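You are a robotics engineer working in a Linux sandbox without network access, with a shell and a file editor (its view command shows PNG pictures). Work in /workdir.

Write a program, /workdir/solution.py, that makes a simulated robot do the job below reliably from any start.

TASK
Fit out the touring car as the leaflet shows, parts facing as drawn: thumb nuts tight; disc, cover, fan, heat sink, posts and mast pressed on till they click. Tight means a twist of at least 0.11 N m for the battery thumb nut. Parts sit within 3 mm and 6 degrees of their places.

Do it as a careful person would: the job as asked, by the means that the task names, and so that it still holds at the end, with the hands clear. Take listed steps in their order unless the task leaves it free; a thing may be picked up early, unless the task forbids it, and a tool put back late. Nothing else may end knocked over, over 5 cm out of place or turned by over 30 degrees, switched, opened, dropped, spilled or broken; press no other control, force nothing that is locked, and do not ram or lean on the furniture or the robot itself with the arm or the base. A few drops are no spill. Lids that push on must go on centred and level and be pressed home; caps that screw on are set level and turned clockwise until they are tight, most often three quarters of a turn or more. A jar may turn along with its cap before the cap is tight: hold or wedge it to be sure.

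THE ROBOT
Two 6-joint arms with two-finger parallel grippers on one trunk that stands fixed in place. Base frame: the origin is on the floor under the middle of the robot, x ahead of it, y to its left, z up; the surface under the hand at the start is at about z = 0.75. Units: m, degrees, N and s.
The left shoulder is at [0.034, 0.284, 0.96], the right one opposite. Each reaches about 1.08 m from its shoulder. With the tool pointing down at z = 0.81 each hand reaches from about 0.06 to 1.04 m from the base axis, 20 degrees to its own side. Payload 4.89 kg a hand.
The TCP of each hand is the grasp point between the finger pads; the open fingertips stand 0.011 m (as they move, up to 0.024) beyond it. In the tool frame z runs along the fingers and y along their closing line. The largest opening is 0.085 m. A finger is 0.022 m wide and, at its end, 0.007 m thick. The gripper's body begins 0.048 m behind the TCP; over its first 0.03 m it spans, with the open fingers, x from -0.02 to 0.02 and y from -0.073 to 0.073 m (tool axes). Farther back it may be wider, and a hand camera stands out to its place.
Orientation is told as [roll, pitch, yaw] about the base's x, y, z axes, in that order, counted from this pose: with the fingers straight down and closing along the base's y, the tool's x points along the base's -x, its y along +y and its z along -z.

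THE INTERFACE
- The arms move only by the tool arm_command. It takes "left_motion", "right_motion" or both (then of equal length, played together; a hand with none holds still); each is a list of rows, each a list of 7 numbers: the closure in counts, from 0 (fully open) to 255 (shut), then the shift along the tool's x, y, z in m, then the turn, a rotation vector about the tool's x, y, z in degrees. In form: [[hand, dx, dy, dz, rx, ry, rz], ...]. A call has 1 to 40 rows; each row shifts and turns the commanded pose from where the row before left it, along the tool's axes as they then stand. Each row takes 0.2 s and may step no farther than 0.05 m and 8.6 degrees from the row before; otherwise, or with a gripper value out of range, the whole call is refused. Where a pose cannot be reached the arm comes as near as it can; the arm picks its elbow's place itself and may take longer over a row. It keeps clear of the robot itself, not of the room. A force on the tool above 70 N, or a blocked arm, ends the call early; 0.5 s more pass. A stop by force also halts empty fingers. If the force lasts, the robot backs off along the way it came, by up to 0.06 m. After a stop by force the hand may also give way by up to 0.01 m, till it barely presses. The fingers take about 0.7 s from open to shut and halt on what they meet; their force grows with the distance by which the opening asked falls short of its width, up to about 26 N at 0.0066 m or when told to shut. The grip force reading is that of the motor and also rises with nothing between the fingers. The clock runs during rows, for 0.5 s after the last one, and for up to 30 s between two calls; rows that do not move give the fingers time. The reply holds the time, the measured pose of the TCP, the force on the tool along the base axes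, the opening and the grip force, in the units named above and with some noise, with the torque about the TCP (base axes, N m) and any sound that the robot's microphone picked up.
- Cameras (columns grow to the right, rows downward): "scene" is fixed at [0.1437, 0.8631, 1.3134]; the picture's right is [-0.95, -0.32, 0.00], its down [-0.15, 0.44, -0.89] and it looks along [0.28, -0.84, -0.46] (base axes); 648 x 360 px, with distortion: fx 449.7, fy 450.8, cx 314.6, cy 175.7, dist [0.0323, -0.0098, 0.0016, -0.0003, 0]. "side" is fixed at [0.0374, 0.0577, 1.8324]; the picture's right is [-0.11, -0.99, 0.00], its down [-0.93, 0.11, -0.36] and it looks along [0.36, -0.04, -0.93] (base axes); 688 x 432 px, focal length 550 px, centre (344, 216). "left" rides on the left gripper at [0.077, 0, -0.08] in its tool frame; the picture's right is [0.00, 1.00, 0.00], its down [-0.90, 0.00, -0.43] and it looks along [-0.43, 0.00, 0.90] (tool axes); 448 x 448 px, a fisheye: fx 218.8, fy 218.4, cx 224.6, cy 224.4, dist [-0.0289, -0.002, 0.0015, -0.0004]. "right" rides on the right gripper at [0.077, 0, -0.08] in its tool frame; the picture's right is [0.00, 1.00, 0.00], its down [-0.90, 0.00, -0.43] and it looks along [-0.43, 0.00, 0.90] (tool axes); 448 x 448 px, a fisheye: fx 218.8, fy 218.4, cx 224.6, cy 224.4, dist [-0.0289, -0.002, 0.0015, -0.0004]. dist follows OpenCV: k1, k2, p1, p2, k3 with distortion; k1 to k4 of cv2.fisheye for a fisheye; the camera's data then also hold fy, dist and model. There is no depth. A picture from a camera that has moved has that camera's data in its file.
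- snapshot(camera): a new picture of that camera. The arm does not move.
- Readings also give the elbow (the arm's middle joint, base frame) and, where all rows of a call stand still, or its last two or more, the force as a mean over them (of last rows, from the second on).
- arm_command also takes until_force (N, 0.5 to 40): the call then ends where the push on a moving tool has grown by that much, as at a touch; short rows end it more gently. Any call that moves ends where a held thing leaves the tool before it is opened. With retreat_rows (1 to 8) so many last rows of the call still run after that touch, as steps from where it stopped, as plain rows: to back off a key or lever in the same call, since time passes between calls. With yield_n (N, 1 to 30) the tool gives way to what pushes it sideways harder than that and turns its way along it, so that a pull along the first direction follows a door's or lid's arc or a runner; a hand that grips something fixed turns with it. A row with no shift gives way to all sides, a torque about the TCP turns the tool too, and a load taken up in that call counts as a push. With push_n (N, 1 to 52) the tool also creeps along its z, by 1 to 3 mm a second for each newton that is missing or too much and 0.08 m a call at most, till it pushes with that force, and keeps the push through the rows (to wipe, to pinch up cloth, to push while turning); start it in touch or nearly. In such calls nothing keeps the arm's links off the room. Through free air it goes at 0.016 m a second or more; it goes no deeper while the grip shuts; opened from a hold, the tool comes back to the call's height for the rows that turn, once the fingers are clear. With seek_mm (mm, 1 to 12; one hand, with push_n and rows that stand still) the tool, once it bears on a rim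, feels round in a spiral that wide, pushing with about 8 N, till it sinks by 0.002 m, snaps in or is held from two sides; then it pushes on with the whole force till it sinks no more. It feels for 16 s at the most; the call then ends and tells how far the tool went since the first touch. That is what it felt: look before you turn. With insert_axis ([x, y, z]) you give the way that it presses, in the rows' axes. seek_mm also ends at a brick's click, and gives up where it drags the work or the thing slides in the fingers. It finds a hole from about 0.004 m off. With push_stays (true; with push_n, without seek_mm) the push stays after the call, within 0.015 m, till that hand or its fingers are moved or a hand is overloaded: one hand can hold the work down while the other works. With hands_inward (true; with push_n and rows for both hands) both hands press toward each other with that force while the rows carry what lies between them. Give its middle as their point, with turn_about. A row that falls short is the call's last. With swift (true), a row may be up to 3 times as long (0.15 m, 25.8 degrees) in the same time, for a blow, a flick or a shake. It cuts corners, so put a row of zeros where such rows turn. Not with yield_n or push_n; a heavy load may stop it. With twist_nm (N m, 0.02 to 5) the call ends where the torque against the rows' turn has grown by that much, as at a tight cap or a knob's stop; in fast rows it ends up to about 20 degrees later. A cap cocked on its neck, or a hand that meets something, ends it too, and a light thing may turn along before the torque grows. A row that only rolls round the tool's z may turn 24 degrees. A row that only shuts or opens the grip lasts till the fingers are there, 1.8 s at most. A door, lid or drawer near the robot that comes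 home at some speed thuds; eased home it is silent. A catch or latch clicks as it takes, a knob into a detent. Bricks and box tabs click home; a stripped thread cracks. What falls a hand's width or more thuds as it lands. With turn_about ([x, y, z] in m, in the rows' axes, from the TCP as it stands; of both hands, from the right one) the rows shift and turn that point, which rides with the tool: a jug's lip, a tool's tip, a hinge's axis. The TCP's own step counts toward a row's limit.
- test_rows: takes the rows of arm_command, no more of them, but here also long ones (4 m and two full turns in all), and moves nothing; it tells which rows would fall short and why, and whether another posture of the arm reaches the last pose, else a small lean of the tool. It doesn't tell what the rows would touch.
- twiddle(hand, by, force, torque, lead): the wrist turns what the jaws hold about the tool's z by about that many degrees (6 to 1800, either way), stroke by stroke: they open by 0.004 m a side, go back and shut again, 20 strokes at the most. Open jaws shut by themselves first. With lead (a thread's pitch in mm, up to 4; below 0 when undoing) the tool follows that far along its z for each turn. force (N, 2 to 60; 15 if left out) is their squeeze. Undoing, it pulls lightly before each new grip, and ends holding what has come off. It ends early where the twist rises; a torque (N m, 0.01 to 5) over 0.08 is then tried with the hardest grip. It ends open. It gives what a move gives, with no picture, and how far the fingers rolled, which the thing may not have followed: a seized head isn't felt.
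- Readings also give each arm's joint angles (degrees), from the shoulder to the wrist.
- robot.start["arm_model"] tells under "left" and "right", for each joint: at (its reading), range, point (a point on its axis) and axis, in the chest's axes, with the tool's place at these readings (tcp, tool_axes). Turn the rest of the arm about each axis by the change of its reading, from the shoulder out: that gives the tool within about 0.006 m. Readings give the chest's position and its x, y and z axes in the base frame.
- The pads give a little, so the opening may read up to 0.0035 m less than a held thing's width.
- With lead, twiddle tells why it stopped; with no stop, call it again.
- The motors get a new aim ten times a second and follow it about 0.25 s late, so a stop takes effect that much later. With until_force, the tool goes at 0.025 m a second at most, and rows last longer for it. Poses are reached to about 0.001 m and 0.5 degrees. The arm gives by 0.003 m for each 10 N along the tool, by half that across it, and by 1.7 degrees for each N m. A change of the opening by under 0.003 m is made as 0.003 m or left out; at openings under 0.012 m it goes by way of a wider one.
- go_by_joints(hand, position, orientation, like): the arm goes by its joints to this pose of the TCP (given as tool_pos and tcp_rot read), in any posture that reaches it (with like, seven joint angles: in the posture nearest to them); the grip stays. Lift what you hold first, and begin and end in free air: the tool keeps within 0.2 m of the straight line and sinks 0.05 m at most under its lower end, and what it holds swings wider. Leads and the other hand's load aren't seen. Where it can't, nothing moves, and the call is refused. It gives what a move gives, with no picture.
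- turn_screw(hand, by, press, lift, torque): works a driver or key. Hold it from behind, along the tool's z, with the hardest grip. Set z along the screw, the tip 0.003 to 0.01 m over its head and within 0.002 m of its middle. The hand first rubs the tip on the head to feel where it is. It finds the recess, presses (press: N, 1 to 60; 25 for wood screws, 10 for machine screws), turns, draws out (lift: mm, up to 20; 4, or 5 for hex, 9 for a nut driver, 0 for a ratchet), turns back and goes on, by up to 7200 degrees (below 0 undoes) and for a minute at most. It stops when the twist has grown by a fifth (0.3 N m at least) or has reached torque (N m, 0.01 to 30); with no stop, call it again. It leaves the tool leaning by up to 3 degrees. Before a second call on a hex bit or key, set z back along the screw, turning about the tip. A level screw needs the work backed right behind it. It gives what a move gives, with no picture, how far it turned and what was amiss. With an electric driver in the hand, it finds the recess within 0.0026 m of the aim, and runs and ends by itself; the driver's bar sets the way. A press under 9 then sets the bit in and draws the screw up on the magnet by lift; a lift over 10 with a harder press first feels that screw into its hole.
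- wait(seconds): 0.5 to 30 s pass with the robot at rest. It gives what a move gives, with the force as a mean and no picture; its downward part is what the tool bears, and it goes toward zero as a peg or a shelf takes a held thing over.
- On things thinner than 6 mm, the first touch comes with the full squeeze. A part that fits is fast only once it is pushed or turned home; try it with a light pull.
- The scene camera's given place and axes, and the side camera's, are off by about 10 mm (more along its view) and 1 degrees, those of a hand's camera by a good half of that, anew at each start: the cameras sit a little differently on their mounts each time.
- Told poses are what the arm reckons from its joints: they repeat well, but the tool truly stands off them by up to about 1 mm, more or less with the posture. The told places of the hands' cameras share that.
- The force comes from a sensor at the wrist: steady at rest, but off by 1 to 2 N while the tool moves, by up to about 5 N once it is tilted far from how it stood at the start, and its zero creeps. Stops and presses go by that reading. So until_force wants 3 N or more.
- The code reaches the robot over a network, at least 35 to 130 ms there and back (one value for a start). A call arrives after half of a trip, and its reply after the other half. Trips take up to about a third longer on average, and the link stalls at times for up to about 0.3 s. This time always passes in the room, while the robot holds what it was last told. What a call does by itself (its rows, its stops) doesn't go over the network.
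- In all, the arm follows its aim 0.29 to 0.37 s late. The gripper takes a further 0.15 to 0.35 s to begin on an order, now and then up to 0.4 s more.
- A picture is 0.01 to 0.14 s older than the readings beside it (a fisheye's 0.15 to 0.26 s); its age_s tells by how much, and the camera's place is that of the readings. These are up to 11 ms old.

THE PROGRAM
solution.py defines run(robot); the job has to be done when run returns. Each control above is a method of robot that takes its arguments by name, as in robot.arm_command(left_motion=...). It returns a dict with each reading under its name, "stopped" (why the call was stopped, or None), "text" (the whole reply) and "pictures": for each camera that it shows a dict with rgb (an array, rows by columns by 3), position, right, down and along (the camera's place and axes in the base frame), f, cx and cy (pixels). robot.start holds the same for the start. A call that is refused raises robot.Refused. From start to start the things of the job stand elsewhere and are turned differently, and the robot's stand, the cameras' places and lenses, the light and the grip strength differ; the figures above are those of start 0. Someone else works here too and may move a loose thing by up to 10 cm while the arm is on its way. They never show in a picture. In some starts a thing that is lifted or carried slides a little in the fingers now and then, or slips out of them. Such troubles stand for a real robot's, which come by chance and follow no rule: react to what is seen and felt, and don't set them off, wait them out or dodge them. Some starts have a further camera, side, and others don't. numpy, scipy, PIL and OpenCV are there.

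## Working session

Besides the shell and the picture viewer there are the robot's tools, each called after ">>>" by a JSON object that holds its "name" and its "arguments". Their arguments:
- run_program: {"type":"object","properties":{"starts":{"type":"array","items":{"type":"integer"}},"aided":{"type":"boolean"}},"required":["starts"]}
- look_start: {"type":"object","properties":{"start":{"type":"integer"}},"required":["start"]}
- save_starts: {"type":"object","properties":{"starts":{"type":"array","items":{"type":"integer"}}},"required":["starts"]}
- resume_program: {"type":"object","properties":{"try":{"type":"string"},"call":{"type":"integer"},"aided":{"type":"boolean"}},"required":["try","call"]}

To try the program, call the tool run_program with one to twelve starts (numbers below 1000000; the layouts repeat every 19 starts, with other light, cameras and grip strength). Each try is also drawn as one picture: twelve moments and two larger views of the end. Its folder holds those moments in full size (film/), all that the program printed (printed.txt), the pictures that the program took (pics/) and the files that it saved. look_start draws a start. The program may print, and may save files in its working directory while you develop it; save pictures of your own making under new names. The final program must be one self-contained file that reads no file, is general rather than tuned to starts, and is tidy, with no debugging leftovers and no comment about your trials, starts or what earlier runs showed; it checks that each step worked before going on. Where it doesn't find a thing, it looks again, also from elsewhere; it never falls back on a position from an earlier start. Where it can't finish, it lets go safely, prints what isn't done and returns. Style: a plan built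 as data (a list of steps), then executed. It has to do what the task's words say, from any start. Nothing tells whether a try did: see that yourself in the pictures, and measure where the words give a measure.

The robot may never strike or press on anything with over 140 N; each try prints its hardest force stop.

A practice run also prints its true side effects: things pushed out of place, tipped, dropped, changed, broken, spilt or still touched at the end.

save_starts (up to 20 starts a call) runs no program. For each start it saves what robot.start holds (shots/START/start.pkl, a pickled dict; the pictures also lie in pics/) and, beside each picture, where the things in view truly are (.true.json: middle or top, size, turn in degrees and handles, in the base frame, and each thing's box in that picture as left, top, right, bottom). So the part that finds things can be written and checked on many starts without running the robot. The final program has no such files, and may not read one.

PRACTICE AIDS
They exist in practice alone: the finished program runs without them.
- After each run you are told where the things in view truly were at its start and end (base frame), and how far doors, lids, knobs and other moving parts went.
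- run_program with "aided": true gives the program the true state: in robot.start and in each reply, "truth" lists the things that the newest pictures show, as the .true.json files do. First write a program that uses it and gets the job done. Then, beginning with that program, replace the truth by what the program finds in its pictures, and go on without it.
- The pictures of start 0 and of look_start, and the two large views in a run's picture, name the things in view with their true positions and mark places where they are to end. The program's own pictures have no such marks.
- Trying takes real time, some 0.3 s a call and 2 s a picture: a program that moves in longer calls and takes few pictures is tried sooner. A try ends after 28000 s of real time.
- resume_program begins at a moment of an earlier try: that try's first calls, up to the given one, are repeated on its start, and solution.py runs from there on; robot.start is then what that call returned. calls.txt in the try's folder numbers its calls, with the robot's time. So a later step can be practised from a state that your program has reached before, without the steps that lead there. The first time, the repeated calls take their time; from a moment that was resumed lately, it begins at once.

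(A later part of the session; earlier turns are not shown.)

View /workdir/tmp/sides0.png

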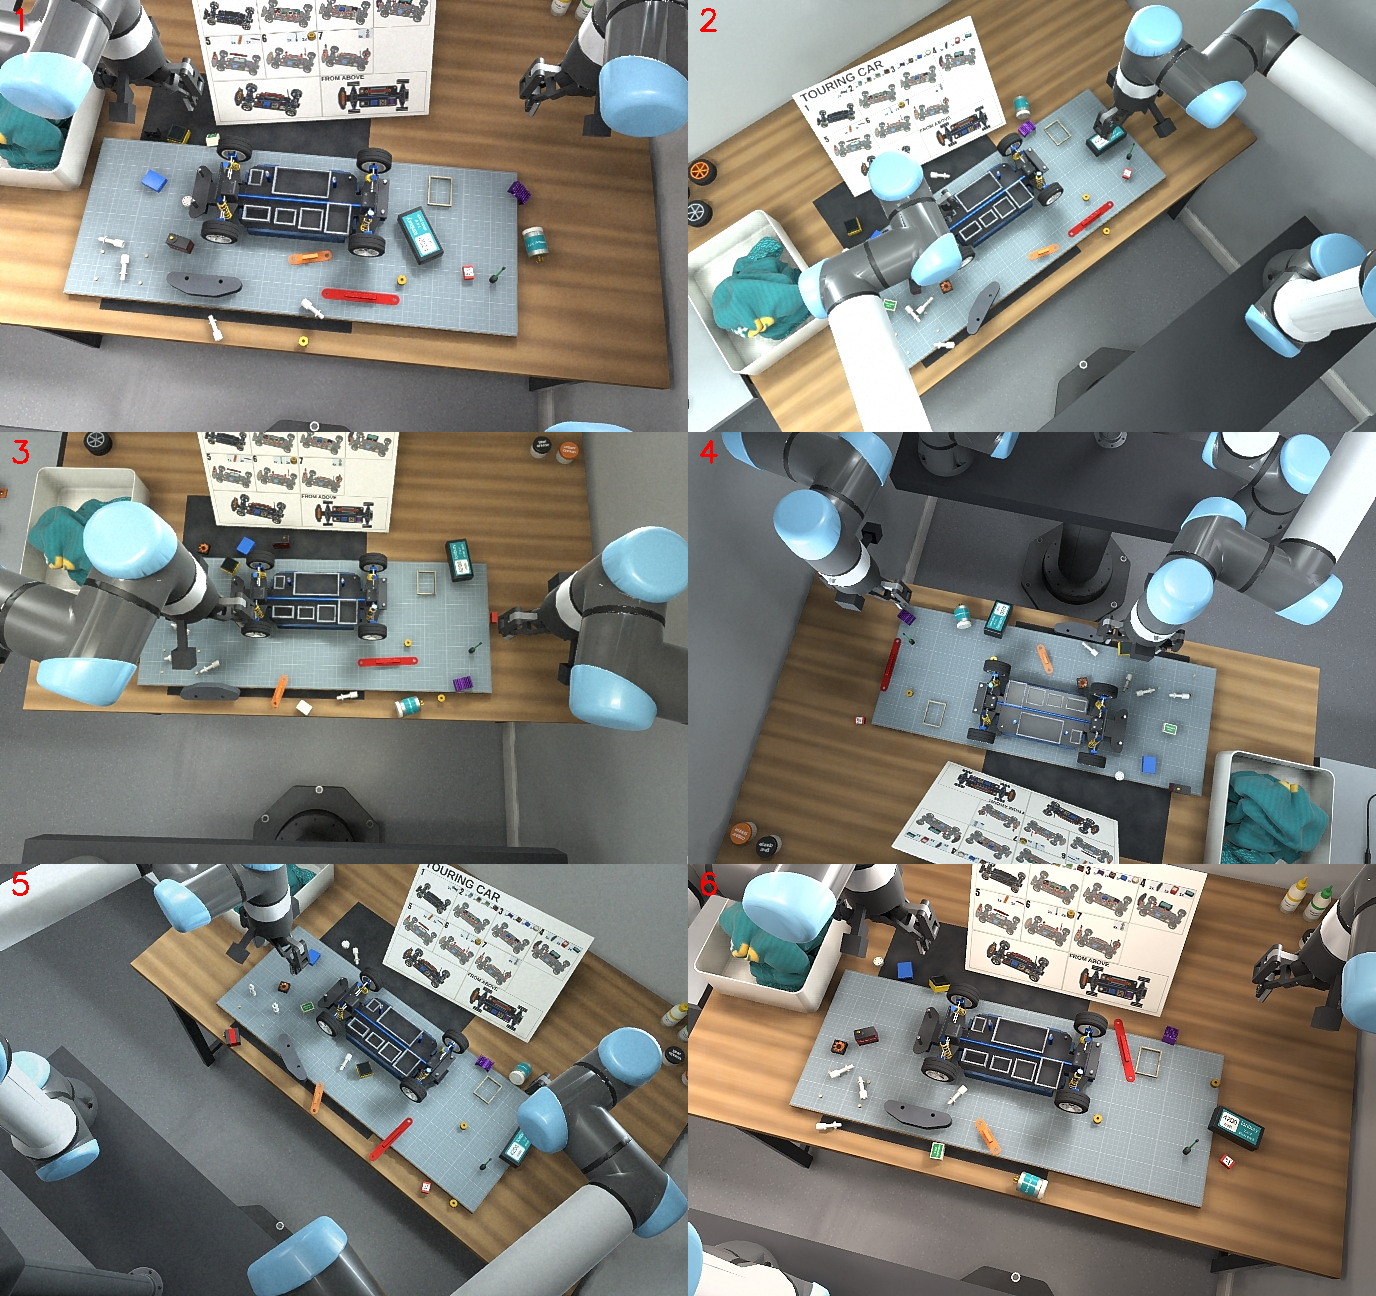

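```bash
cd /workdir; mkdir -p dev; cat > dev/base0.py <<'EOF'
import numpy as np, cv2, pickle, time
from scipy.spatial.transform import Rotation as Rot
R0 = np.diag([-1., 1., -1.])
def rpy2R(r): return Rot.from_euler('xyz', r, degrees=True).as_matrix() @ R0
def Rz(a): return Rot.from_euler('z', a, degrees=True).as_matrix()
def Ry(a): return Rot.from_euler('y', a, degrees=True).as_matrix()
def Rx(a): return Rot.from_euler('x', a, degrees=True).as_matrix()
class Bot:
    def __init__(s, robot):
        s.r = robot; s.last = robot.start; s.g = {'left': 0, 'right': 0}; s.log = []
    def pose(s, h): return np.array(s.last[h + '_tool_pos']), rpy2R(s.last[h + '_tcp_rot'])
    def rows(s, h, p, R, step=0.045, ang=8):
        p0, Rs = s.pose(h)
        rv = Rot.from_matrix(Rs.T @ R).as_rotvec(degrees=True)
        n = int(max(1, np.ceil(np.linalg.norm(p - p0) / step), np.ceil(np.linalg.norm(rv) / ang)))
        out = []
        for i in range(n):
            Ri = Rs @ Rot.from_rotvec(rv * i / n, degrees=True).as_matrix()
            out.append([s.g[h]] + list(map(float, Ri.T @ (np.array(p) - p0) / n)) + list(map(float, rv / n)))
        return out
    def move(s, h, p, R, **k):
        rows = s.rows(h, np.array(p, float), R)
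        s.last = s.r.arm_command(**{h + '_motion': rows}, **k)
        return s.last
    def snap(s, c):
        r = s.r.snapshot(camera=c); s.last = r
        s.log.append({k: v for k, v in r.items()})
        return r['pictures'][c]
EOF
cat dev/base0.py > solution.py; cat >> solution.py <<'EOF'
def run(robot):
    b = Bot(robot)
    print([k for k in robot.start]); print(robot.start.get('truth'))
    print([m for m in dir(robot) if not m.startswith('_')])
    t=time.time()
    r=b.move('left', [0.5, 0.3, 1.05], R0); print(time.time()-t, r['text'], list(r['pictures']), type(r['pictures']))
    t=time.time()
    b.snap('left'); print(time.time()-t, b.last['text'], list(b.last['pictures']))
    # leaflet
    for y in (-0.14,-0.06,0.02,0.1):
        for (x,z) in ((0.70,0.93),(0.76,1.0)):
            R=Ry(-25)@R0
            r=b.move('right',[x,y,z],R); print(r['text'][:400] if r['stopped'] else r['right_tool_pos'],r['right_tcp_rot'])
            b.snap('right')
    b.move('right',[0.6,-0.1,1.0],R0)
    for y in (-0.16,-0.08,0.0,0.08,0.16):
        r=b.move('right',[0.6,y,0.90],Ry(20)@R0); print(r['right_tool_pos'],r['right_tcp_rot'],r['stopped'])
        b.snap('right')
    b.move('right',[0.6,-0.2,1.0],R0)
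    pickle.dump(b.log,open('explore0.pkl','wb'))
EOF
```

```text
(no output)
```

>>> {"name": "look_start", "arguments": {"start": 5}}

```text
t: 0.0
left_tool_pos: [0.5386, 0.1551, 1.1459]
left_tcp_rot: [0.0, 0.0, 0.0]
left_contact_force: [0.0, 0.0, 0.0]
left_torque: [0.0, 0.0, 0.0]
left_width: 0.0851
left_finger_force: 0.1
left_joint angles: [14.8, 5.2, 0.0, 84.1, 89.3, 90.0, 14.8]
left_elbow: [0.096, 0.4031, 1.3828]
right_tool_pos: [0.6289, -0.4182, 1.1033]
right_tcp_rot: [0.0, 0.0, 0.0]
right_contact_force: [0.0, 0.0, 0.0]
right_torque: [0.0, 0.0, 0.0]
right_width: 0.0851
right_finger_force: 0.0
right_joint angles: [-13.4, 8.4, 0.0, 86.7, 95.1, 90.0, -13.4]
right_elbow: [0.1221, -0.428, 1.3799]
chest position: [0.0, -0.0001, 0.9598]
chest axes: [[1.0, 0.0, 0.0], [0.0, 1.0, 0.0], [0.0, 0.0, 1.0]]
pictures: runs/002_start5/pics/000_scene.png, runs/002_start5/pics/000_right.png, runs/002_start5/pics/000_left.png, runs/002_start5/pics/000_side.png
```

>>> {"name": "run_program", "arguments": {"starts": [0], "aided": true}}

```text
start 0: the program crashed; ended at 1 s after 2 calls; force stops 0; side effects: none; picture: runs/003_start0/film.png
truly, at the start (base frame, m): car servo middle [0.689, 0.243, 0.77], turned -32.0 degrees; car receiver middle [0.327, 0.227, 0.767], turned -120.0 degrees; car speed controller middle [0.476, 0.236, 0.776], turned 165.0 degrees; car motor middle [0.356, -0.333, 0.784], turned 85.0 degrees; race battery middle [0.308, -0.175, 0.77], turned 81.0 degrees; battery strap middle [0.383, -0.1, 0.772], turned -90.0 degrees; foam bumper middle [0.644, 0.064, 0.775], turned 176.0 degrees; bumper plate middle [0.37, 0.078, 0.772], turned 65.0 degrees; lap transponder middle [0.386, -0.204, 0.772], turned 82.0 degrees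; servo disc middle [0.495, 0.366, 0.77], turned -45.0 degrees; receiver cover middle [0.64, 0.322, 0.772], turned 32.0 degrees; cooling fan middle [0.634, 0.21, 0.771], turned 129.0 degrees; motor heat sink middle [0.68, -0.313, 0.758], turned 4.0 degrees; battery thumb nut middle [0.428, -0.17, 0.771], turned -119.0 degrees; battery thumb nut middle [0.558, -0.216, 0.771], turned -80.0 degrees; body shell post middle [0.449, 0.379, 0.773], turned -12.0 degrees
truly, at the end (base frame, m): car servo middle [0.689, 0.243, 0.77], turned -32.0 degrees; car receiver middle [0.327, 0.227, 0.767], turned -120.0 degrees; car speed controller middle [0.476, 0.236, 0.776], turned 165.0 degrees; car motor middle [0.356, -0.333, 0.784], turned 85.0 degrees; race battery middle [0.308, -0.175, 0.77], turned 81.0 degrees; battery strap middle [0.383, -0.1, 0.772], turned -90.0 degrees; foam bumper middle [0.644, 0.064, 0.775], turned 176.0 degrees; bumper plate middle [0.37, 0.078, 0.772], turned 65.0 degrees; lap transponder middle [0.386, -0.204, 0.772], turned 82.0 degrees; servo disc middle [0.495, 0.366, 0.77], turned -45.0 degrees; receiver cover middle [0.64, 0.322, 0.772], turned 32.0 degrees; cooling fan middle [0.634, 0.21, 0.771], turned 129.0 degrees; motor heat sink middle [0.68, -0.313, 0.758], turned 4.0 degrees; battery thumb nut middle [0.428, -0.17, 0.771], turned -119.0 degrees; battery thumb nut middle [0.558, -0.216, 0.771], turned -80.0 degrees; body shell post middle [0.449, 0.379, 0.773], turned -12.0 degrees
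 'centre': [0.64, 0.322, 0.772], 'size': [0.037, 0.029, 0.013], 'yaw': 32.0, 'tilt': 0, 'foot_top_z': [0.766, 0.779]}, {'name': 'cooling fan', 'centre': [0.634, 0.21, 0.771], 'size': [0.025, 0.025, 0.011], 'yaw': 129.0, 'tilt': 0, 'foot_top_z': [0.766, 0.777]}, {'name': 'motor heat sink', 'centre': [0.68, -0.313, 0.758], 'size': [0.037, 0.026, 0.016], 'yaw': 4.0, 'tilt': 0, 'foot_top_z': [0.75, 0.766]}, {'name': 'battery thumb nut', 'centre': [0.428, -0.17, 0.771], 'size': [0.016, 0.016, 0.011], 'yaw': -119.0, 'tilt': 0, 'foot_top_z': [0.766, 0.777]}, {'name': 'battery thumb nut', 'centre': [0.558, -0.216, 0.771], 'size': [0.016, 0.016, 0.011], 'yaw': -80.0, 'tilt': 0, 'foot_top_z': [0.766, 0.777]}, {'name': 'body shell post', 'centre': [0.449, 0.379, 0.773], 'size': [0.014, 0.014, 0.046], 'yaw': -12.0, 'tilt': 89, 'foot_top_z': [0.763, 0.782]}]
['Refused', 'start']
1.411311149597168 t: 1.3
left_tool_pos: [0.4998, 0.3001, 1.0498]
left_tcp_rot: [-0.2, -0.2, 0.0]
left_contact_force: [-0.3, -0.5, 0.0]
left_torque: [0.09, -0.05, -0.01]
left_width: 0.0851
left_finger_force: 0.0
left_joint angles: [-2.0, -6.3, 0.0, 109.7, 103.5, 89.8, -2.0]
left_elbow: [0.014, 0.411, 1.382]
right_tool_pos: [0.6112, -0.3331, 1.0542]
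right_tcp_rot: [0.0, 0.0, 0.1]
right_contact_force: [0.6, 0.5, 0.5]
right_torque: [-0.07, 0.07, -0.01]
right_width: 0.0851
right_finger_force: 0.0
right_joint angles: [-5.0, 8.0, 0.0, 94.5, 102.4, 90.0, -5.0]
right_elbow: [0.119, -0.418, 1.3809]
left joints allow a turn about the tool's z of: [170.0, -170.0]
chest position: [0.0001, -0.0, 0.9599]
chest axes: [[1.0, 0.0001, -0.0001], [-0.0001, 1.0, 0.0], [0.0001, 0.0, 1.0]] [] <class 'dict'>
1.2721052169799805 taken ['left']
Traceback (most recent call last):
  File "solution.py", line 41, in run
    r=b.move('right',[x,y,z],R); print(r['text'][:400] if r['stopped'] else r['right_tool_pos'],r['right_tcp_rot'])
  File "solution.py", line 22, in move
    rows = s.rows(h, np.array(p, float), R)
  File "solution.py", line 13, in rows
    p0, Rs = s.pose(h)
             ~~~~~~^^^
  File "solution.py", line 11, in pose
    def pose(s, h): return np.array(s.last[h + '_tool_pos']), rpy2R(s.last[h + '_tcp_rot'])
                                    ~~~~~~^^^^^^^^^^^^^^^^^
KeyError: 'right_tool_pos'
```

```bash
cd /workdir; sed -i "s/r = s.r.snapshot(camera=c); s.last = r/r = s.r.snapshot(camera=c); r = {**s.last, **r}/" dev/base0.py solution.py; sed -i "s/    print(\[k for k in robot.start\]); print(robot.start.get('truth'))/    pass/; s/print(time.time()-t, r\['text'\], list/print(time.time()-t, list/; s/print(time.time()-t, b.last\['text'\], list(b.last\['pictures'\]))/print(time.time()-t)/" solution.py; cat runs/003_start0/calls.txt; ls runs/003_start0 runs/003_start0/*/
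```

```text
1 1.3 s arm_command
2 1.4 s snapshot
runs/003_start0:
calls.txt
film
film.png
pics
printed.txt
solution.py

runs/003_start0/film/:
00_0s.png
01_0s.png
02_0s.png
03_0s.png
04_0s.png
05_0s.png
06_1s.png
07_1s.png
08_1s.png
09_1s.png
10_1s.png
11_1s.png

runs/003_start0/pics/:
000_left.json
000_left.png
000_right.json
000_right.png
000_scene.json
000_scene.png
000_side.json
000_side.png
002_left.json
002_left.png
```

>>> {"name": "run_program", "arguments": {"starts": [0], "aided": true}}

```text
start 0: the program ran to its end; ended at 23 s after 30 calls; force stops 0; side effects: none; picture: runs/004_start0/film.png
truly, at the start (base frame, m): car servo middle [0.689, 0.243, 0.77], turned -32.0 degrees; car receiver middle [0.327, 0.227, 0.767], turned -120.0 degrees; car speed controller middle [0.476, 0.236, 0.776], turned 165.0 degrees; car motor middle [0.356, -0.333, 0.784], turned 85.0 degrees; race battery middle [0.308, -0.175, 0.77], turned 81.0 degrees; battery strap middle [0.383, -0.1, 0.772], turned -90.0 degrees; foam bumper middle [0.644, 0.064, 0.775], turned 176.0 degrees; bumper plate middle [0.37, 0.078, 0.772], turned 65.0 degrees; lap transponder middle [0.386, -0.204, 0.772], turned 82.0 degrees; servo disc middle [0.495, 0.366, 0.77], turned -45.0 degrees; receiver cover middle [0.64, 0.322, 0.772], turned 32.0 degrees; cooling fan middle [0.634, 0.21, 0.771], turned 129.0 degrees; motor heat sink middle [0.68, -0.313, 0.758], turned 4.0 degrees; battery thumb nut middle [0.428, -0.17, 0.771], turned -119.0 degrees; battery thumb nut middle [0.558, -0.216, 0.771], turned -80.0 degrees; body shell post middle [0.449, 0.379, 0.773], turned -12.0 degrees
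truly, at the end (base frame, m): car servo middle [0.689, 0.243, 0.77], turned -32.0 degrees; car receiver middle [0.327, 0.227, 0.767], turned -120.0 degrees; car speed controller middle [0.476, 0.236, 0.776], turned 165.0 degrees; car motor middle [0.356, -0.333, 0.784], turned 85.0 degrees; race battery middle [0.308, -0.175, 0.77], turned 81.0 degrees; battery strap middle [0.383, -0.1, 0.772], turned -90.0 degrees; foam bumper middle [0.644, 0.064, 0.775], turned 176.0 degrees; bumper plate middle [0.37, 0.078, 0.772], turned 65.0 degrees; lap transponder middle [0.386, -0.204, 0.772], turned 82.0 degrees; servo disc middle [0.495, 0.366, 0.77], turned -45.0 degrees; receiver cover middle [0.64, 0.322, 0.772], turned 32.0 degrees; cooling fan middle [0.634, 0.21, 0.771], turned 129.0 degrees; motor heat sink middle [0.68, -0.313, 0.758], turned 4.0 degrees; battery thumb nut middle [0.428, -0.17, 0.771], turned -119.0 degrees; battery thumb nut middle [0.558, -0.216, 0.771], turned -80.0 degrees; body shell post middle [0.449, 0.379, 0.773], turned -12.0 degrees
['Refused', 'start']
1.593416452407837 [] <class 'dict'>
1.3283717632293701
[0.7004, -0.1397, 0.9309] [0.0, -24.7, -0.2]
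[0.7593, -0.1397, 0.9997] [0.3, -25.2, 0.2]
[0.7004, -0.0604, 0.9296] [-0.4, -25.1, -0.2]
[0.7608, -0.0605, 0.9999] [0.2, -24.7, 0.1]
[0.6998, 0.0205, 0.929] [-0.1, -25.5, 0.2]
[0.7604, 0.0198, 1.0009] [0.2, -24.6, -0.4]
[0.7, 0.0995, 0.9294] [-0.2, -25.4, 0.1]
[0.7598, 0.1001, 0.9999] [0.1, -24.5, 0.1]
[0.5992, -0.1598, 0.9001] [-0.4, 20.4, 0.0] None
[0.6, -0.0808, 0.9] [0.1, 20.1, 0.1] None
[0.6012, 0.0006, 0.8997] [0.0, 20.0, -0.3] None
[0.599, 0.0798, 0.9002] [0.0, 20.0, 0.1] None
[0.6009, 0.1596, 0.9] [0.0, 19.9, 0.1] None
```

```bash
cd /workdir; ls; ls runs/004_start0; cat > dev/camlib.py <<'EOF'
import numpy as np, cv2
def project(pic, P):
    P=np.asarray(P,float); d=P-np.array(pic['position'])
    x=d@np.array(pic['right']); y=d@np.array(pic['down']); z=d@np.array(pic['along'])
    if pic.get('model')=='fisheye':
        r=np.hypot(x,y)+1e-12; th=np.arctan2(r,z); k=pic['dist']; t2=th*th
        td=th*(1+t2*(k[0]+t2*(k[1]+t2*(k[2]+t2*k[3]))))
        return np.stack([pic['f']*td*x/r+pic['cx'], pic['fy']*td*y/r+pic['cy']],-1)
    a=x/z;b=y/z
    if 'dist' in pic:
        k=pic['dist']; r2=a*a+b*b; g=1+r2*(k[0]+r2*(k[1]+r2*k[4]))
        a,b=a*g+2*k[2]*a*b+k[3]*(r2+2*a*a), b*g+k[2]*(r2+2*b*b)+2*k[3]*a*b
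    return np.stack([pic['f']*a+pic['cx'], pic.get('fy',pic['f'])*b+pic['cy']],-1)
def ortho(pic, o, u, v, nu, nv, s):
    U,V=np.meshgrid(np.arange(nu)*s,np.arange(nv)*s)
    P=np.array(o)+U[...,None]*np.array(u)+V[...,None]*np.array(v)
    m=project(pic,P).astype(np.float32)
    return cv2.remap(pic['rgb'],m[...,0],m[...,1],cv2.INTER_CUBIC)
EOF
python3 -c "
import pickle,cv2,numpy as np,glob
f=glob.glob('runs/004_start0/*.pkl')+glob.glob('*.pkl');print(f)
L=pickle.load(open(f[0],'rb'))
ims=[list(l['pictures'].values())[0]['rgb'][:,:,::-1] for l in L]
cv2.imwrite('tmp/a.png',np.vstack([np.hstack(ims[1:9:2]),np.hstack(ims[2:9:2]),np.hstack(ims[9:13])]))
"
```

```text
dev
pics
runs
shots
solution.py
start0
tmp
calls.txt
explore0.pkl
film
film.png
pics
printed.txt
solution.py
['runs/004_start0/explore0.pkl']
```

View /workdir/tmp/a.png

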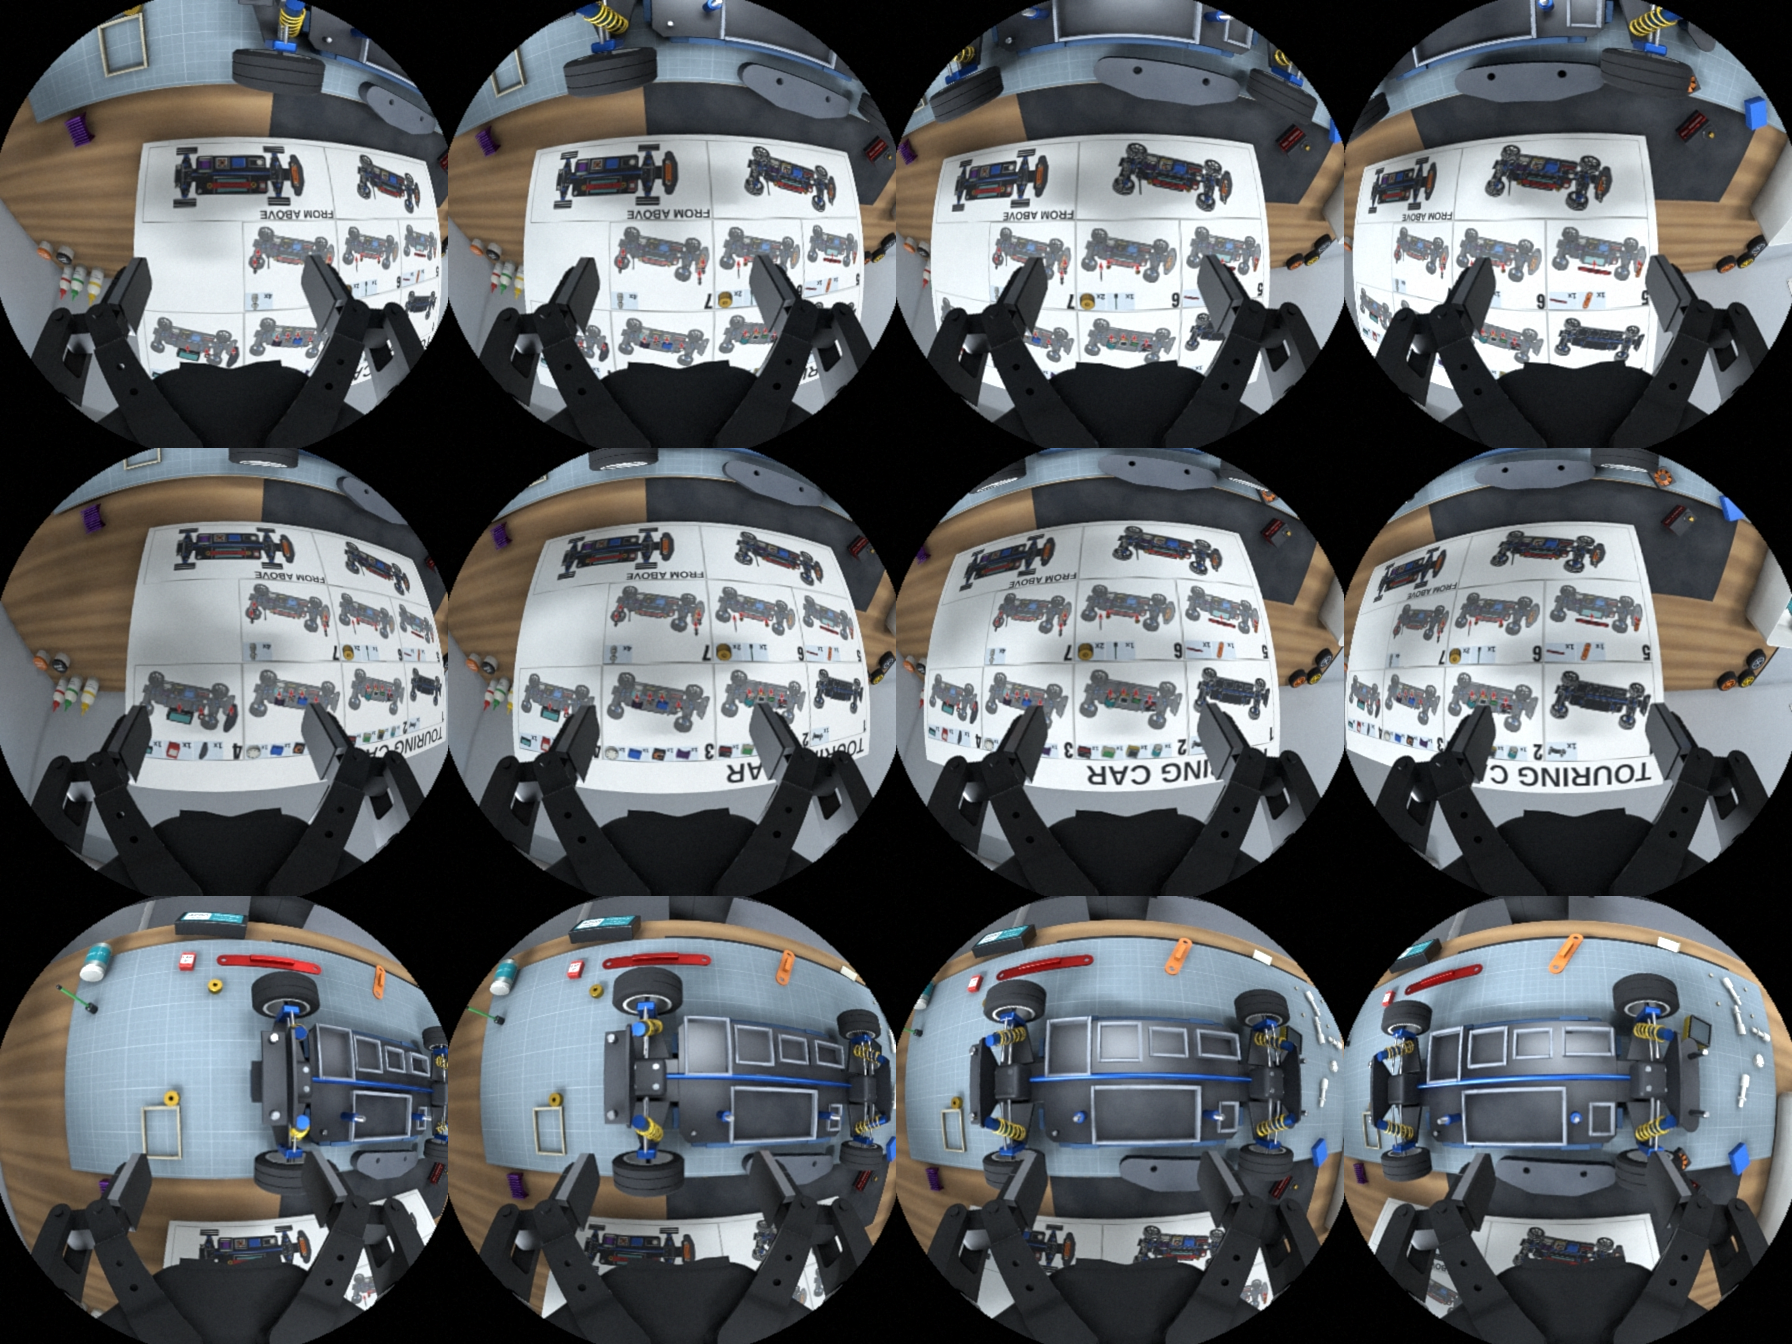

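```bash
cd /workdir; cat > tmp/plane.py <<'EOF'
import sys; sys.path.insert(0,'dev')
from camlib import *
import pickle
from scipy.optimize import minimize
L=pickle.load(open('runs/004_start0/explore0.pkl','rb'))
P=[l['pictures']['right'] for l in L[1:9]]
def frame(q):
    x0,t,a=q; t=np.radians(t*100);a=np.radians(a*100)
    u=np.array([np.sin(a),-np.cos(a),0]); f=np.array([np.cos(a),np.sin(a),0]); v=-(f*np.cos(t)+np.array([0,0,np.sin(t)]))
    return np.array([x0,0,0.75]),u,v
def cost(q):
    o,u,v=frame(q)
    ims=[cv2.GaussianBlur(ortho(p,o-0.08*u-0.12*v,u,v,160,110,0.001).astype(np.float32).mean(2),(0,0),2) for p in (P[1],P[3],P[5],P[2],P[4])]
    ims=[(i-i.mean())/i.std() for i in ims]
    return np.var(ims,0).mean()
best=min(((cost([x,t,0]),x,t) for x in np.arange(0.68,0.8,0.01) for t in np.arange(0.3,0.75,0.05)))
r=minimize(cost,[best[1],best[2],0.001],method='Nelder-Mead');print(r.x,r.fun)
o,u,v=frame(r.x)
cv2.imwrite('tmp/a.png',ortho(P[3],o-0.25*u-0.35*v,u,v,1000,740,0.0005)[:,:,::-1])
EOF
python3 tmp/plane.py
```

```text
[0.71005649 0.61188938 0.00102664] 0.07351089268922806
```

View /workdir/tmp/a.png

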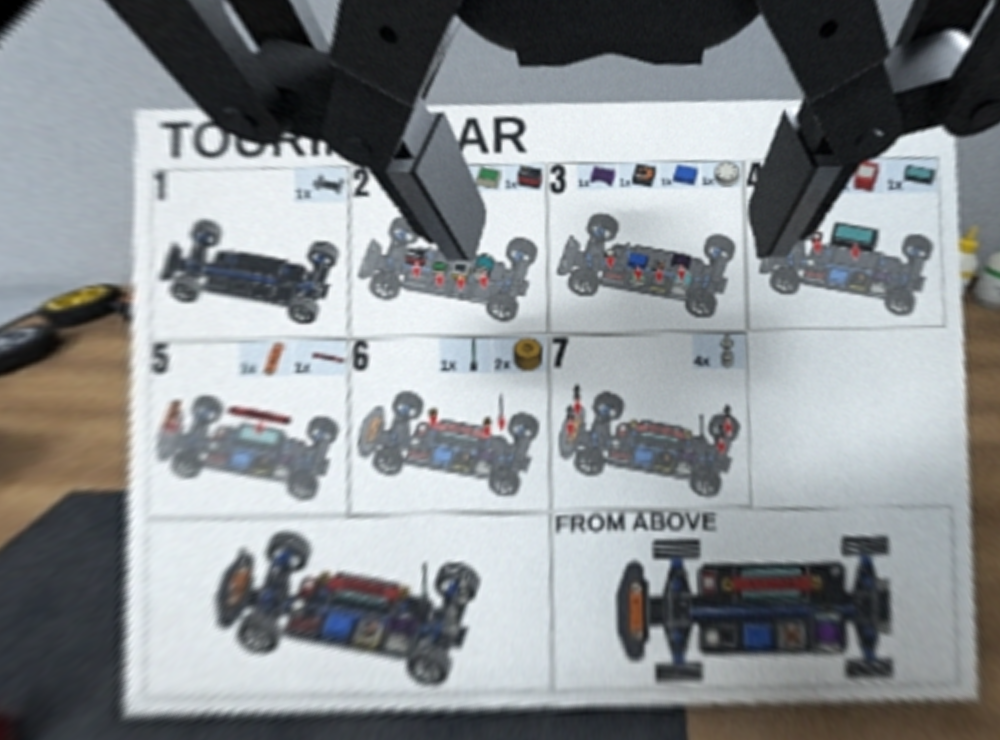

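```bash
cd /workdir; cat dev/base0.py > solution.py; cat >> solution.py <<'EOF'
def run(robot):
    b = Bot(robot)
    t=np.radians(61); n=np.array([-np.sin(t),0,np.cos(t)]); up=np.array([np.cos(t),0,np.sin(t)]); u=np.array([0,-1.,0])
    o=np.array([0.71,0,0.75])
    b.move('left', [0.5, 0.45, 1.05], R0)
    b.move('right',[0.65,-0.1,1.0],Ry(-45)@R0)
    b.move('right',[0.65,-0.1,1.0],Ry(-45)@R0@Rz(-80))
    R=Ry(-56)@R0@Rz(-160)@Ry(-12)
    b.move('right',[0.65,-0.1,1.0],R)
    print(b.last['text'])
    print(R)
    b.g['right']=0
    for (a,h) in ((0.13,0.045),(0.11,0.05),(0.15,0.05),(0.17,0.045),(-0.05,0.05),(-0.09,0.05),(-0.13,0.14),(-0.03,0.14),(0.07,0.14),(0.17,0.225),(0.07,0.225),(-0.03,0.225),(0.07,0.25),(-0.03,0.25),(0.17,0.25)):
        c=o+u*a+up*h
        p=c+n*0.028-0.035*(R[:,0]-n*(n@R[:,0]))
        r=b.move('right',p,R); print(r['right_tool_pos'],r['right_tcp_rot'],r['stopped'],r['right_contact_force'])
        robot.wait(seconds=0.5)
        b.snap('right')
    pickle.dump(b.log,open('explore1.pkl','wb'))
EOF
python3 - <<'EOF'
import sys; sys.path.insert(0,'/workdir/dev')
from base0 import *
t=np.radians(61); n=np.array([-np.sin(t),0,np.cos(t)])
for s in (-12,12):
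    R=Ry(-56)@R0@Rz(-160)@Ry(s); print(s, n@R@np.array([0.077,0,-0.08]), n@R@np.array([0,0.05,0.011]),n@R@np.array([0,-0.05,0.011]), R[:,2])
EOF
```

```text
-12 0.05447506235368263 -0.00904092226404123 -0.012021824226662148 [ 0.70166987  0.07110999 -0.70894482]
12 0.08909608482639918 -0.00941553575698578 -0.012396437719606699 [ 0.92017235 -0.07110999 -0.38500157]
```

>>> {"name": "run_program", "arguments": {"starts": [0]}}

```text
start 0: the program ran to its end; ended at 50 s after 49 calls; force stops 3, the hardest at 72 N; side effects: none; picture: runs/005_start0/film.png
truly, at the start (base frame, m): car servo middle [0.689, 0.243, 0.77], turned -32.0 degrees; car receiver middle [0.327, 0.227, 0.767], turned -120.0 degrees; car speed controller middle [0.476, 0.236, 0.776], turned 165.0 degrees; car motor middle [0.356, -0.333, 0.784], turned 85.0 degrees; race battery middle [0.308, -0.175, 0.77], turned 81.0 degrees; battery strap middle [0.383, -0.1, 0.772], turned -90.0 degrees; foam bumper middle [0.644, 0.064, 0.775], turned 176.0 degrees; bumper plate middle [0.37, 0.078, 0.772], turned 65.0 degrees; lap transponder middle [0.386, -0.204, 0.772], turned 82.0 degrees; servo disc middle [0.495, 0.366, 0.77], turned -45.0 degrees; receiver cover middle [0.64, 0.322, 0.772], turned 32.0 degrees; cooling fan middle [0.634, 0.21, 0.771], turned 129.0 degrees; motor heat sink middle [0.68, -0.313, 0.758], turned 4.0 degrees; battery thumb nut middle [0.428, -0.17, 0.771], turned -119.0 degrees; battery thumb nut middle [0.558, -0.216, 0.771], turned -80.0 degrees; body shell post middle [0.449, 0.379, 0.773], turned -12.0 degrees
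truly, at the end (base frame, m): car servo middle [0.689, 0.243, 0.77], turned -32.0 degrees; car receiver middle [0.327, 0.227, 0.767], turned -119.0 degrees; car speed controller middle [0.476, 0.236, 0.776], turned 165.0 degrees; car motor middle [0.356, -0.333, 0.784], turned 85.0 degrees; race battery middle [0.307, -0.175, 0.77], turned 81.0 degrees; battery strap middle [0.383, -0.1, 0.772], turned -90.0 degrees; foam bumper middle [0.644, 0.064, 0.775], turned 176.0 degrees; bumper plate middle [0.37, 0.078, 0.772], turned 65.0 degrees; lap transponder middle [0.386, -0.204, 0.772], turned 82.0 degrees; servo disc middle [0.495, 0.366, 0.77], turned -45.0 degrees; receiver cover middle [0.64, 0.323, 0.772], turned 32.0 degrees; cooling fan middle [0.635, 0.21, 0.771], turned 129.0 degrees; motor heat sink middle [0.68, -0.313, 0.758], turned 4.0 degrees; battery thumb nut middle [0.428, -0.17, 0.771], turned -119.0 degrees; battery thumb nut middle [0.558, -0.216, 0.771], turned -80.0 degrees; body shell post middle [0.449, 0.379, 0.773], turned -12.0 degrees
t: 9.6
left_tool_pos: [0.4999, 0.45, 1.0496]
left_tcp_rot: [0.0, 0.0, 0.0]
left_contact_force: [-0.5, -0.4, -0.1]
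left_torque: [0.06, -0.09, 0.0]
left_width: 0.0851
left_finger_force: 0.0
left_joint angles: [-21.6, -8.4, 0.0, 111.5, 103.2, 90.0, -21.6]
left_elbow: [0.005, 0.391, 1.3799]
right_tool_pos: [0.65, -0.1, 0.9994]
right_tcp_rot: [-21.9, 40.3, 153.9]
right_contact_force: [1.1, 1.4, 0.9]
right_torque: [-0.25, 0.2, -0.1]
right_width: 0.0851
right_finger_force: 0.1
right_joint angles: [20.8, 18.7, 0.0, 113.2, 175.8, 100.6, -145.5]
right_elbow: [0.185, -0.3649, 1.3629]
right joints allow a turn about the tool's z of: [320.0, -30.0]
chest position: [0.0, -0.0, 0.9599]
chest axes: [[1.0, 0.0, 0.0], [0.0, 1.0, 0.0], [0.0, 0.0, 1.0]]
[[ 0.68635328 -0.19125524  0.70166987]
 [-0.33454618 -0.93969262  0.07110999]
 [ 0.64575384 -0.28354755 -0.70894482]]
[0.6941, -0.1176, 0.8005] [-22.2, 36.1, 154.2] None [9.1, -5.1, 42.9]
[0.6957, -0.1152, 0.8031] [-22.3, 34.6, 156.0] stopped in row 1 (right hand): the force on the tool passed its limit at 70 N (the readings are from after the stop); the commanded pose is now the measured one [-0.4, -1.4, 10.4]
[0.6964, -0.141, 0.7935] [-22.3, 37.6, 153.0] None [11.0, -6.5, 35.6]
[0.6992, -0.1546, 0.7937] [-23.4, 41.5, 151.9] None [12.1, 3.2, 38.5]
[0.697, -0.1418, 0.7871] [-22.9, 39.0, 154.3] stopped in row 3 (right hand): the force on the tool passed its limit at 70 N (the readings are from after the stop); the commanded pose is now the measured one [1.8, 1.3, 1.4]
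[0.6973, -0.0361, 0.8089] [-23.3, 33.4, 157.4] stopped in row 5 (right hand): the force on the tool passed its limit at 72 N (the readings are from after the stop); the commanded pose is now the measured one [1.4, 1.3, 1.6]
[0.7379, 0.1405, 0.8595] [-22.6, 41.8, 153.0] None [1.5, 0.8, 0.1]
[0.7388, 0.0419, 0.8592] [-22.2, 40.5, 153.7] None [1.8, 2.2, 0.4]
[0.7374, -0.0583, 0.8588] [-21.7, 40.1, 154.2] None [2.1, 1.4, 0.2]
[0.78, -0.158, 0.9329] [-21.6, 40.0, 154.3] None [1.3, 1.8, 0.8]
[0.7794, -0.0579, 0.9325] [-21.8, 40.4, 154.0] None [1.7, 1.3, -0.2]
[0.7795, 0.0404, 0.9339] [-21.7, 40.4, 154.0] None [1.6, 1.9, 0.2]
[0.7912, -0.0572, 0.9535] [-21.7, 40.4, 154.0] None [1.9, 1.8, 0.3]
[0.7921, 0.0411, 0.9547] [-22.2, 40.0, 153.7] None [1.2, 1.4, 0.5]
[0.7918, -0.1576, 0.956] [-21.3, 40.0, 154.5] None [1.5, 1.9, 0.7]
```

```bash
cd /workdir; cat > tmp/leaf.py <<'EOF'
import sys; sys.path.insert(0,'dev')
from camlib import *
import pickle
L=pickle.load(open('runs/005_start0/explore1.pkl','rb'))
P=[l['pictures']['right'] for l in L]
t=np.radians(61); n=np.array([-np.sin(t),0,np.cos(t)]); up=np.array([np.cos(t),0,np.sin(t)]); u=np.array([0,-1.,0]);o=np.array([0.71,0,0.75])
def view(i,a,h,w=0.16,hh=0.1,s=0.0002):
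    return ortho(P[i],o+u*(a-w/2)+up*(h+hh/2),u,-up,int(w/s),int(hh/s),s)[:,:,::-1]
cv2.imwrite('tmp/a.png',np.vstack([np.hstack([view(2,0.13,0.055),view(3,0.13,0.055)]),np.hstack([view(5,-0.07,0.055),view(11,-0.03,0.235)]),np.hstack([view(10,0.07,0.235),view(9,0.17,0.235)])]))
cv2.imwrite('tmp/b.png',np.hstack([view(i,a,0.145,0.11) for i,a in ((6,-0.125),(7,-0.025),(8,0.075))]))
EOF
python3 tmp/leaf.py
```

```text
(no output)
```

View /workdir/tmp/a.png

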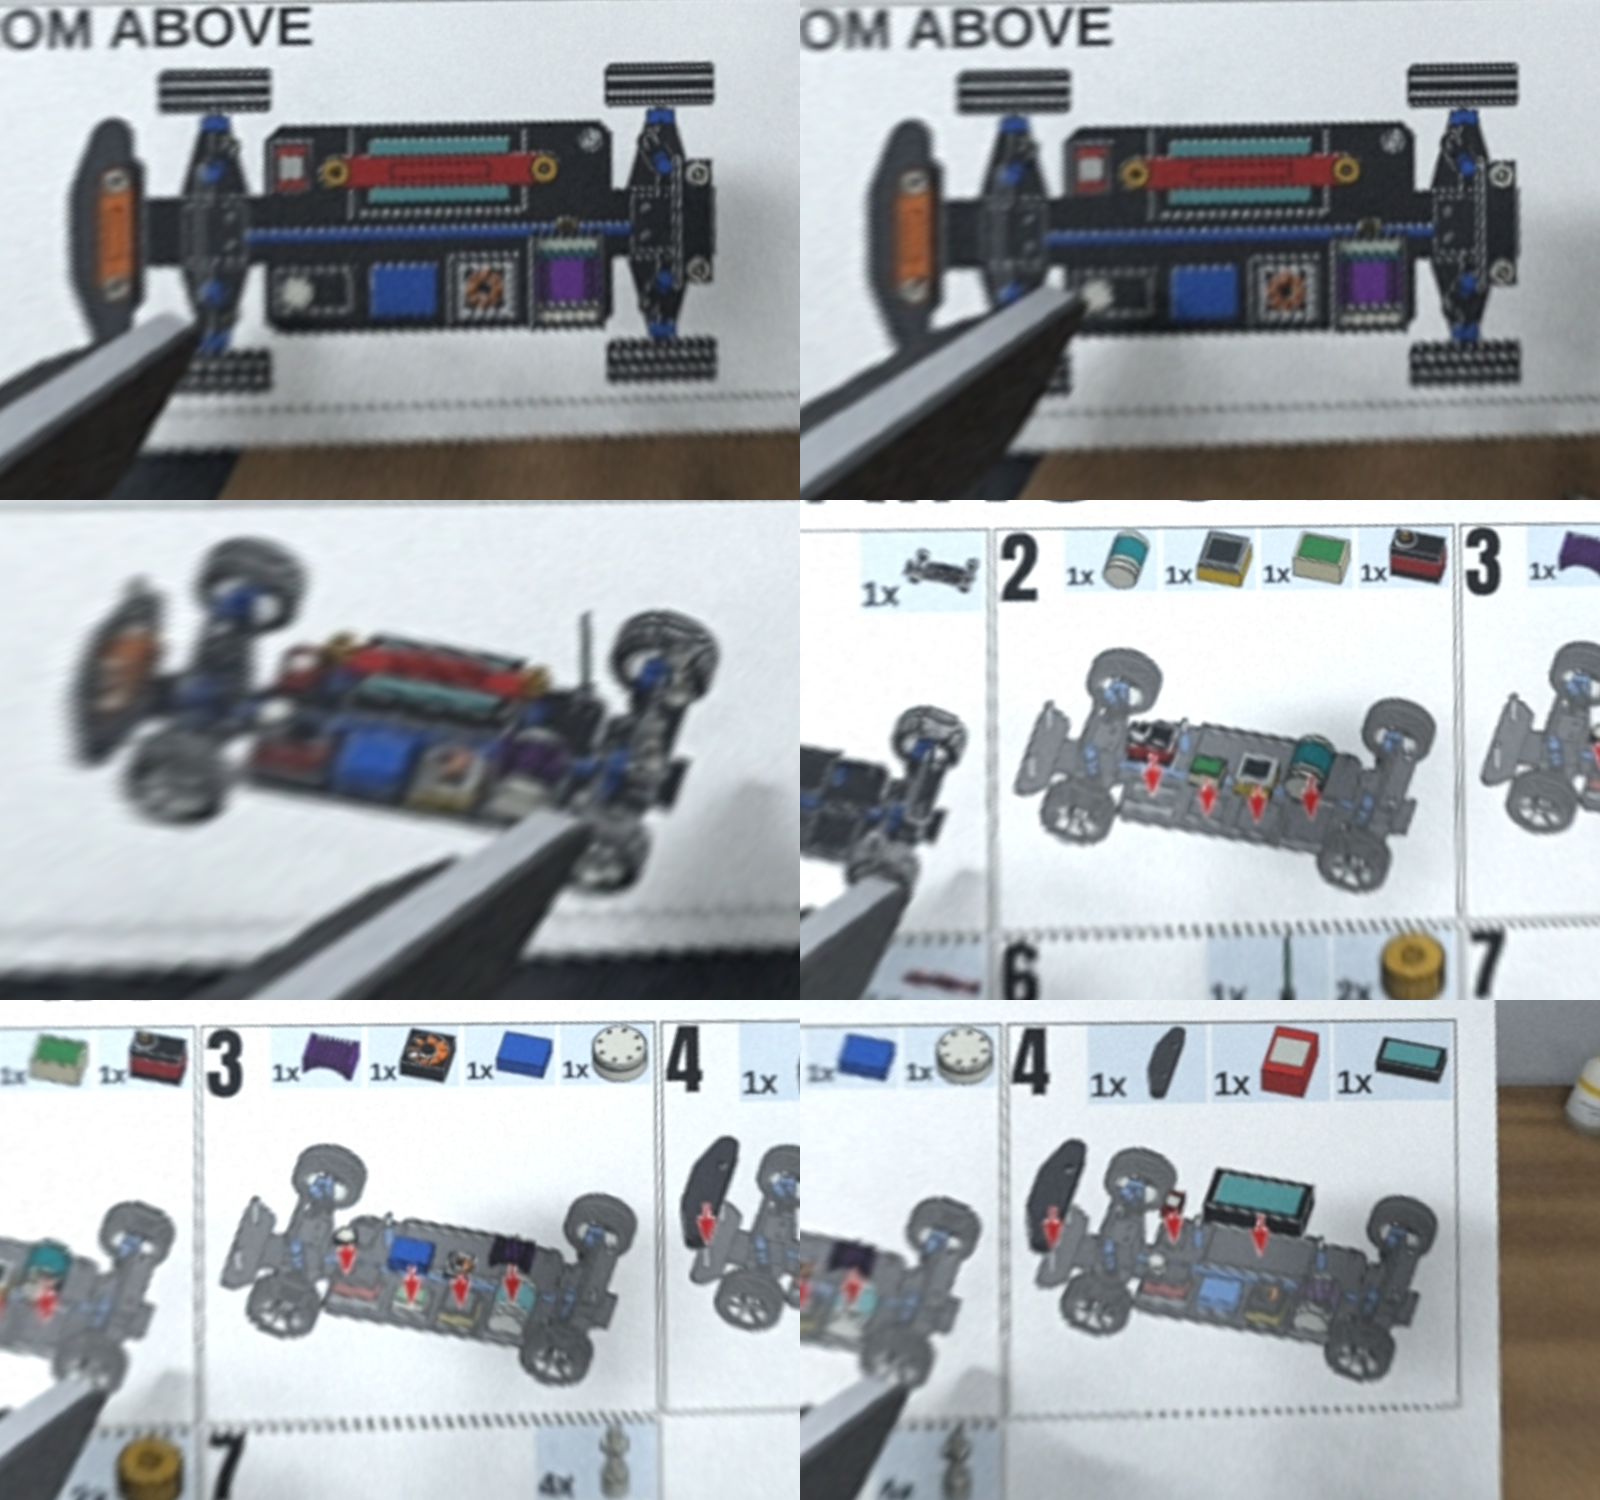

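View /workdir/tmp/b.png

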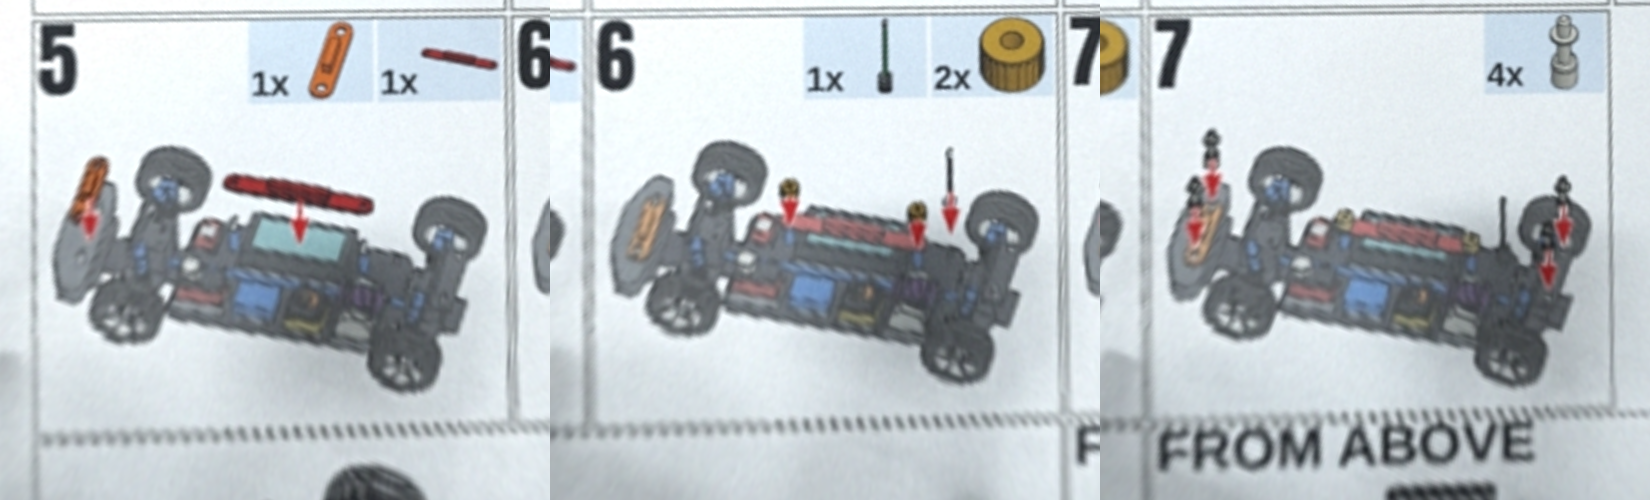

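```bash
cd /workdir
which gcc cc g++ clang; pip list 2>/dev/null | head -40
```

```text
which: no gcc in (/usr/local/sbin:/usr/local/bin:/usr/sbin:/usr/bin:/sbin:/bin)
which: no cc in (/usr/local/sbin:/usr/local/bin:/usr/sbin:/usr/bin:/sbin:/bin)
which: no g++ in (/usr/local/sbin:/usr/local/bin:/usr/sbin:/usr/bin:/sbin:/bin)
which: no clang in (/usr/local/sbin:/usr/local/bin:/usr/sbin:/usr/bin:/sbin:/bin)
```

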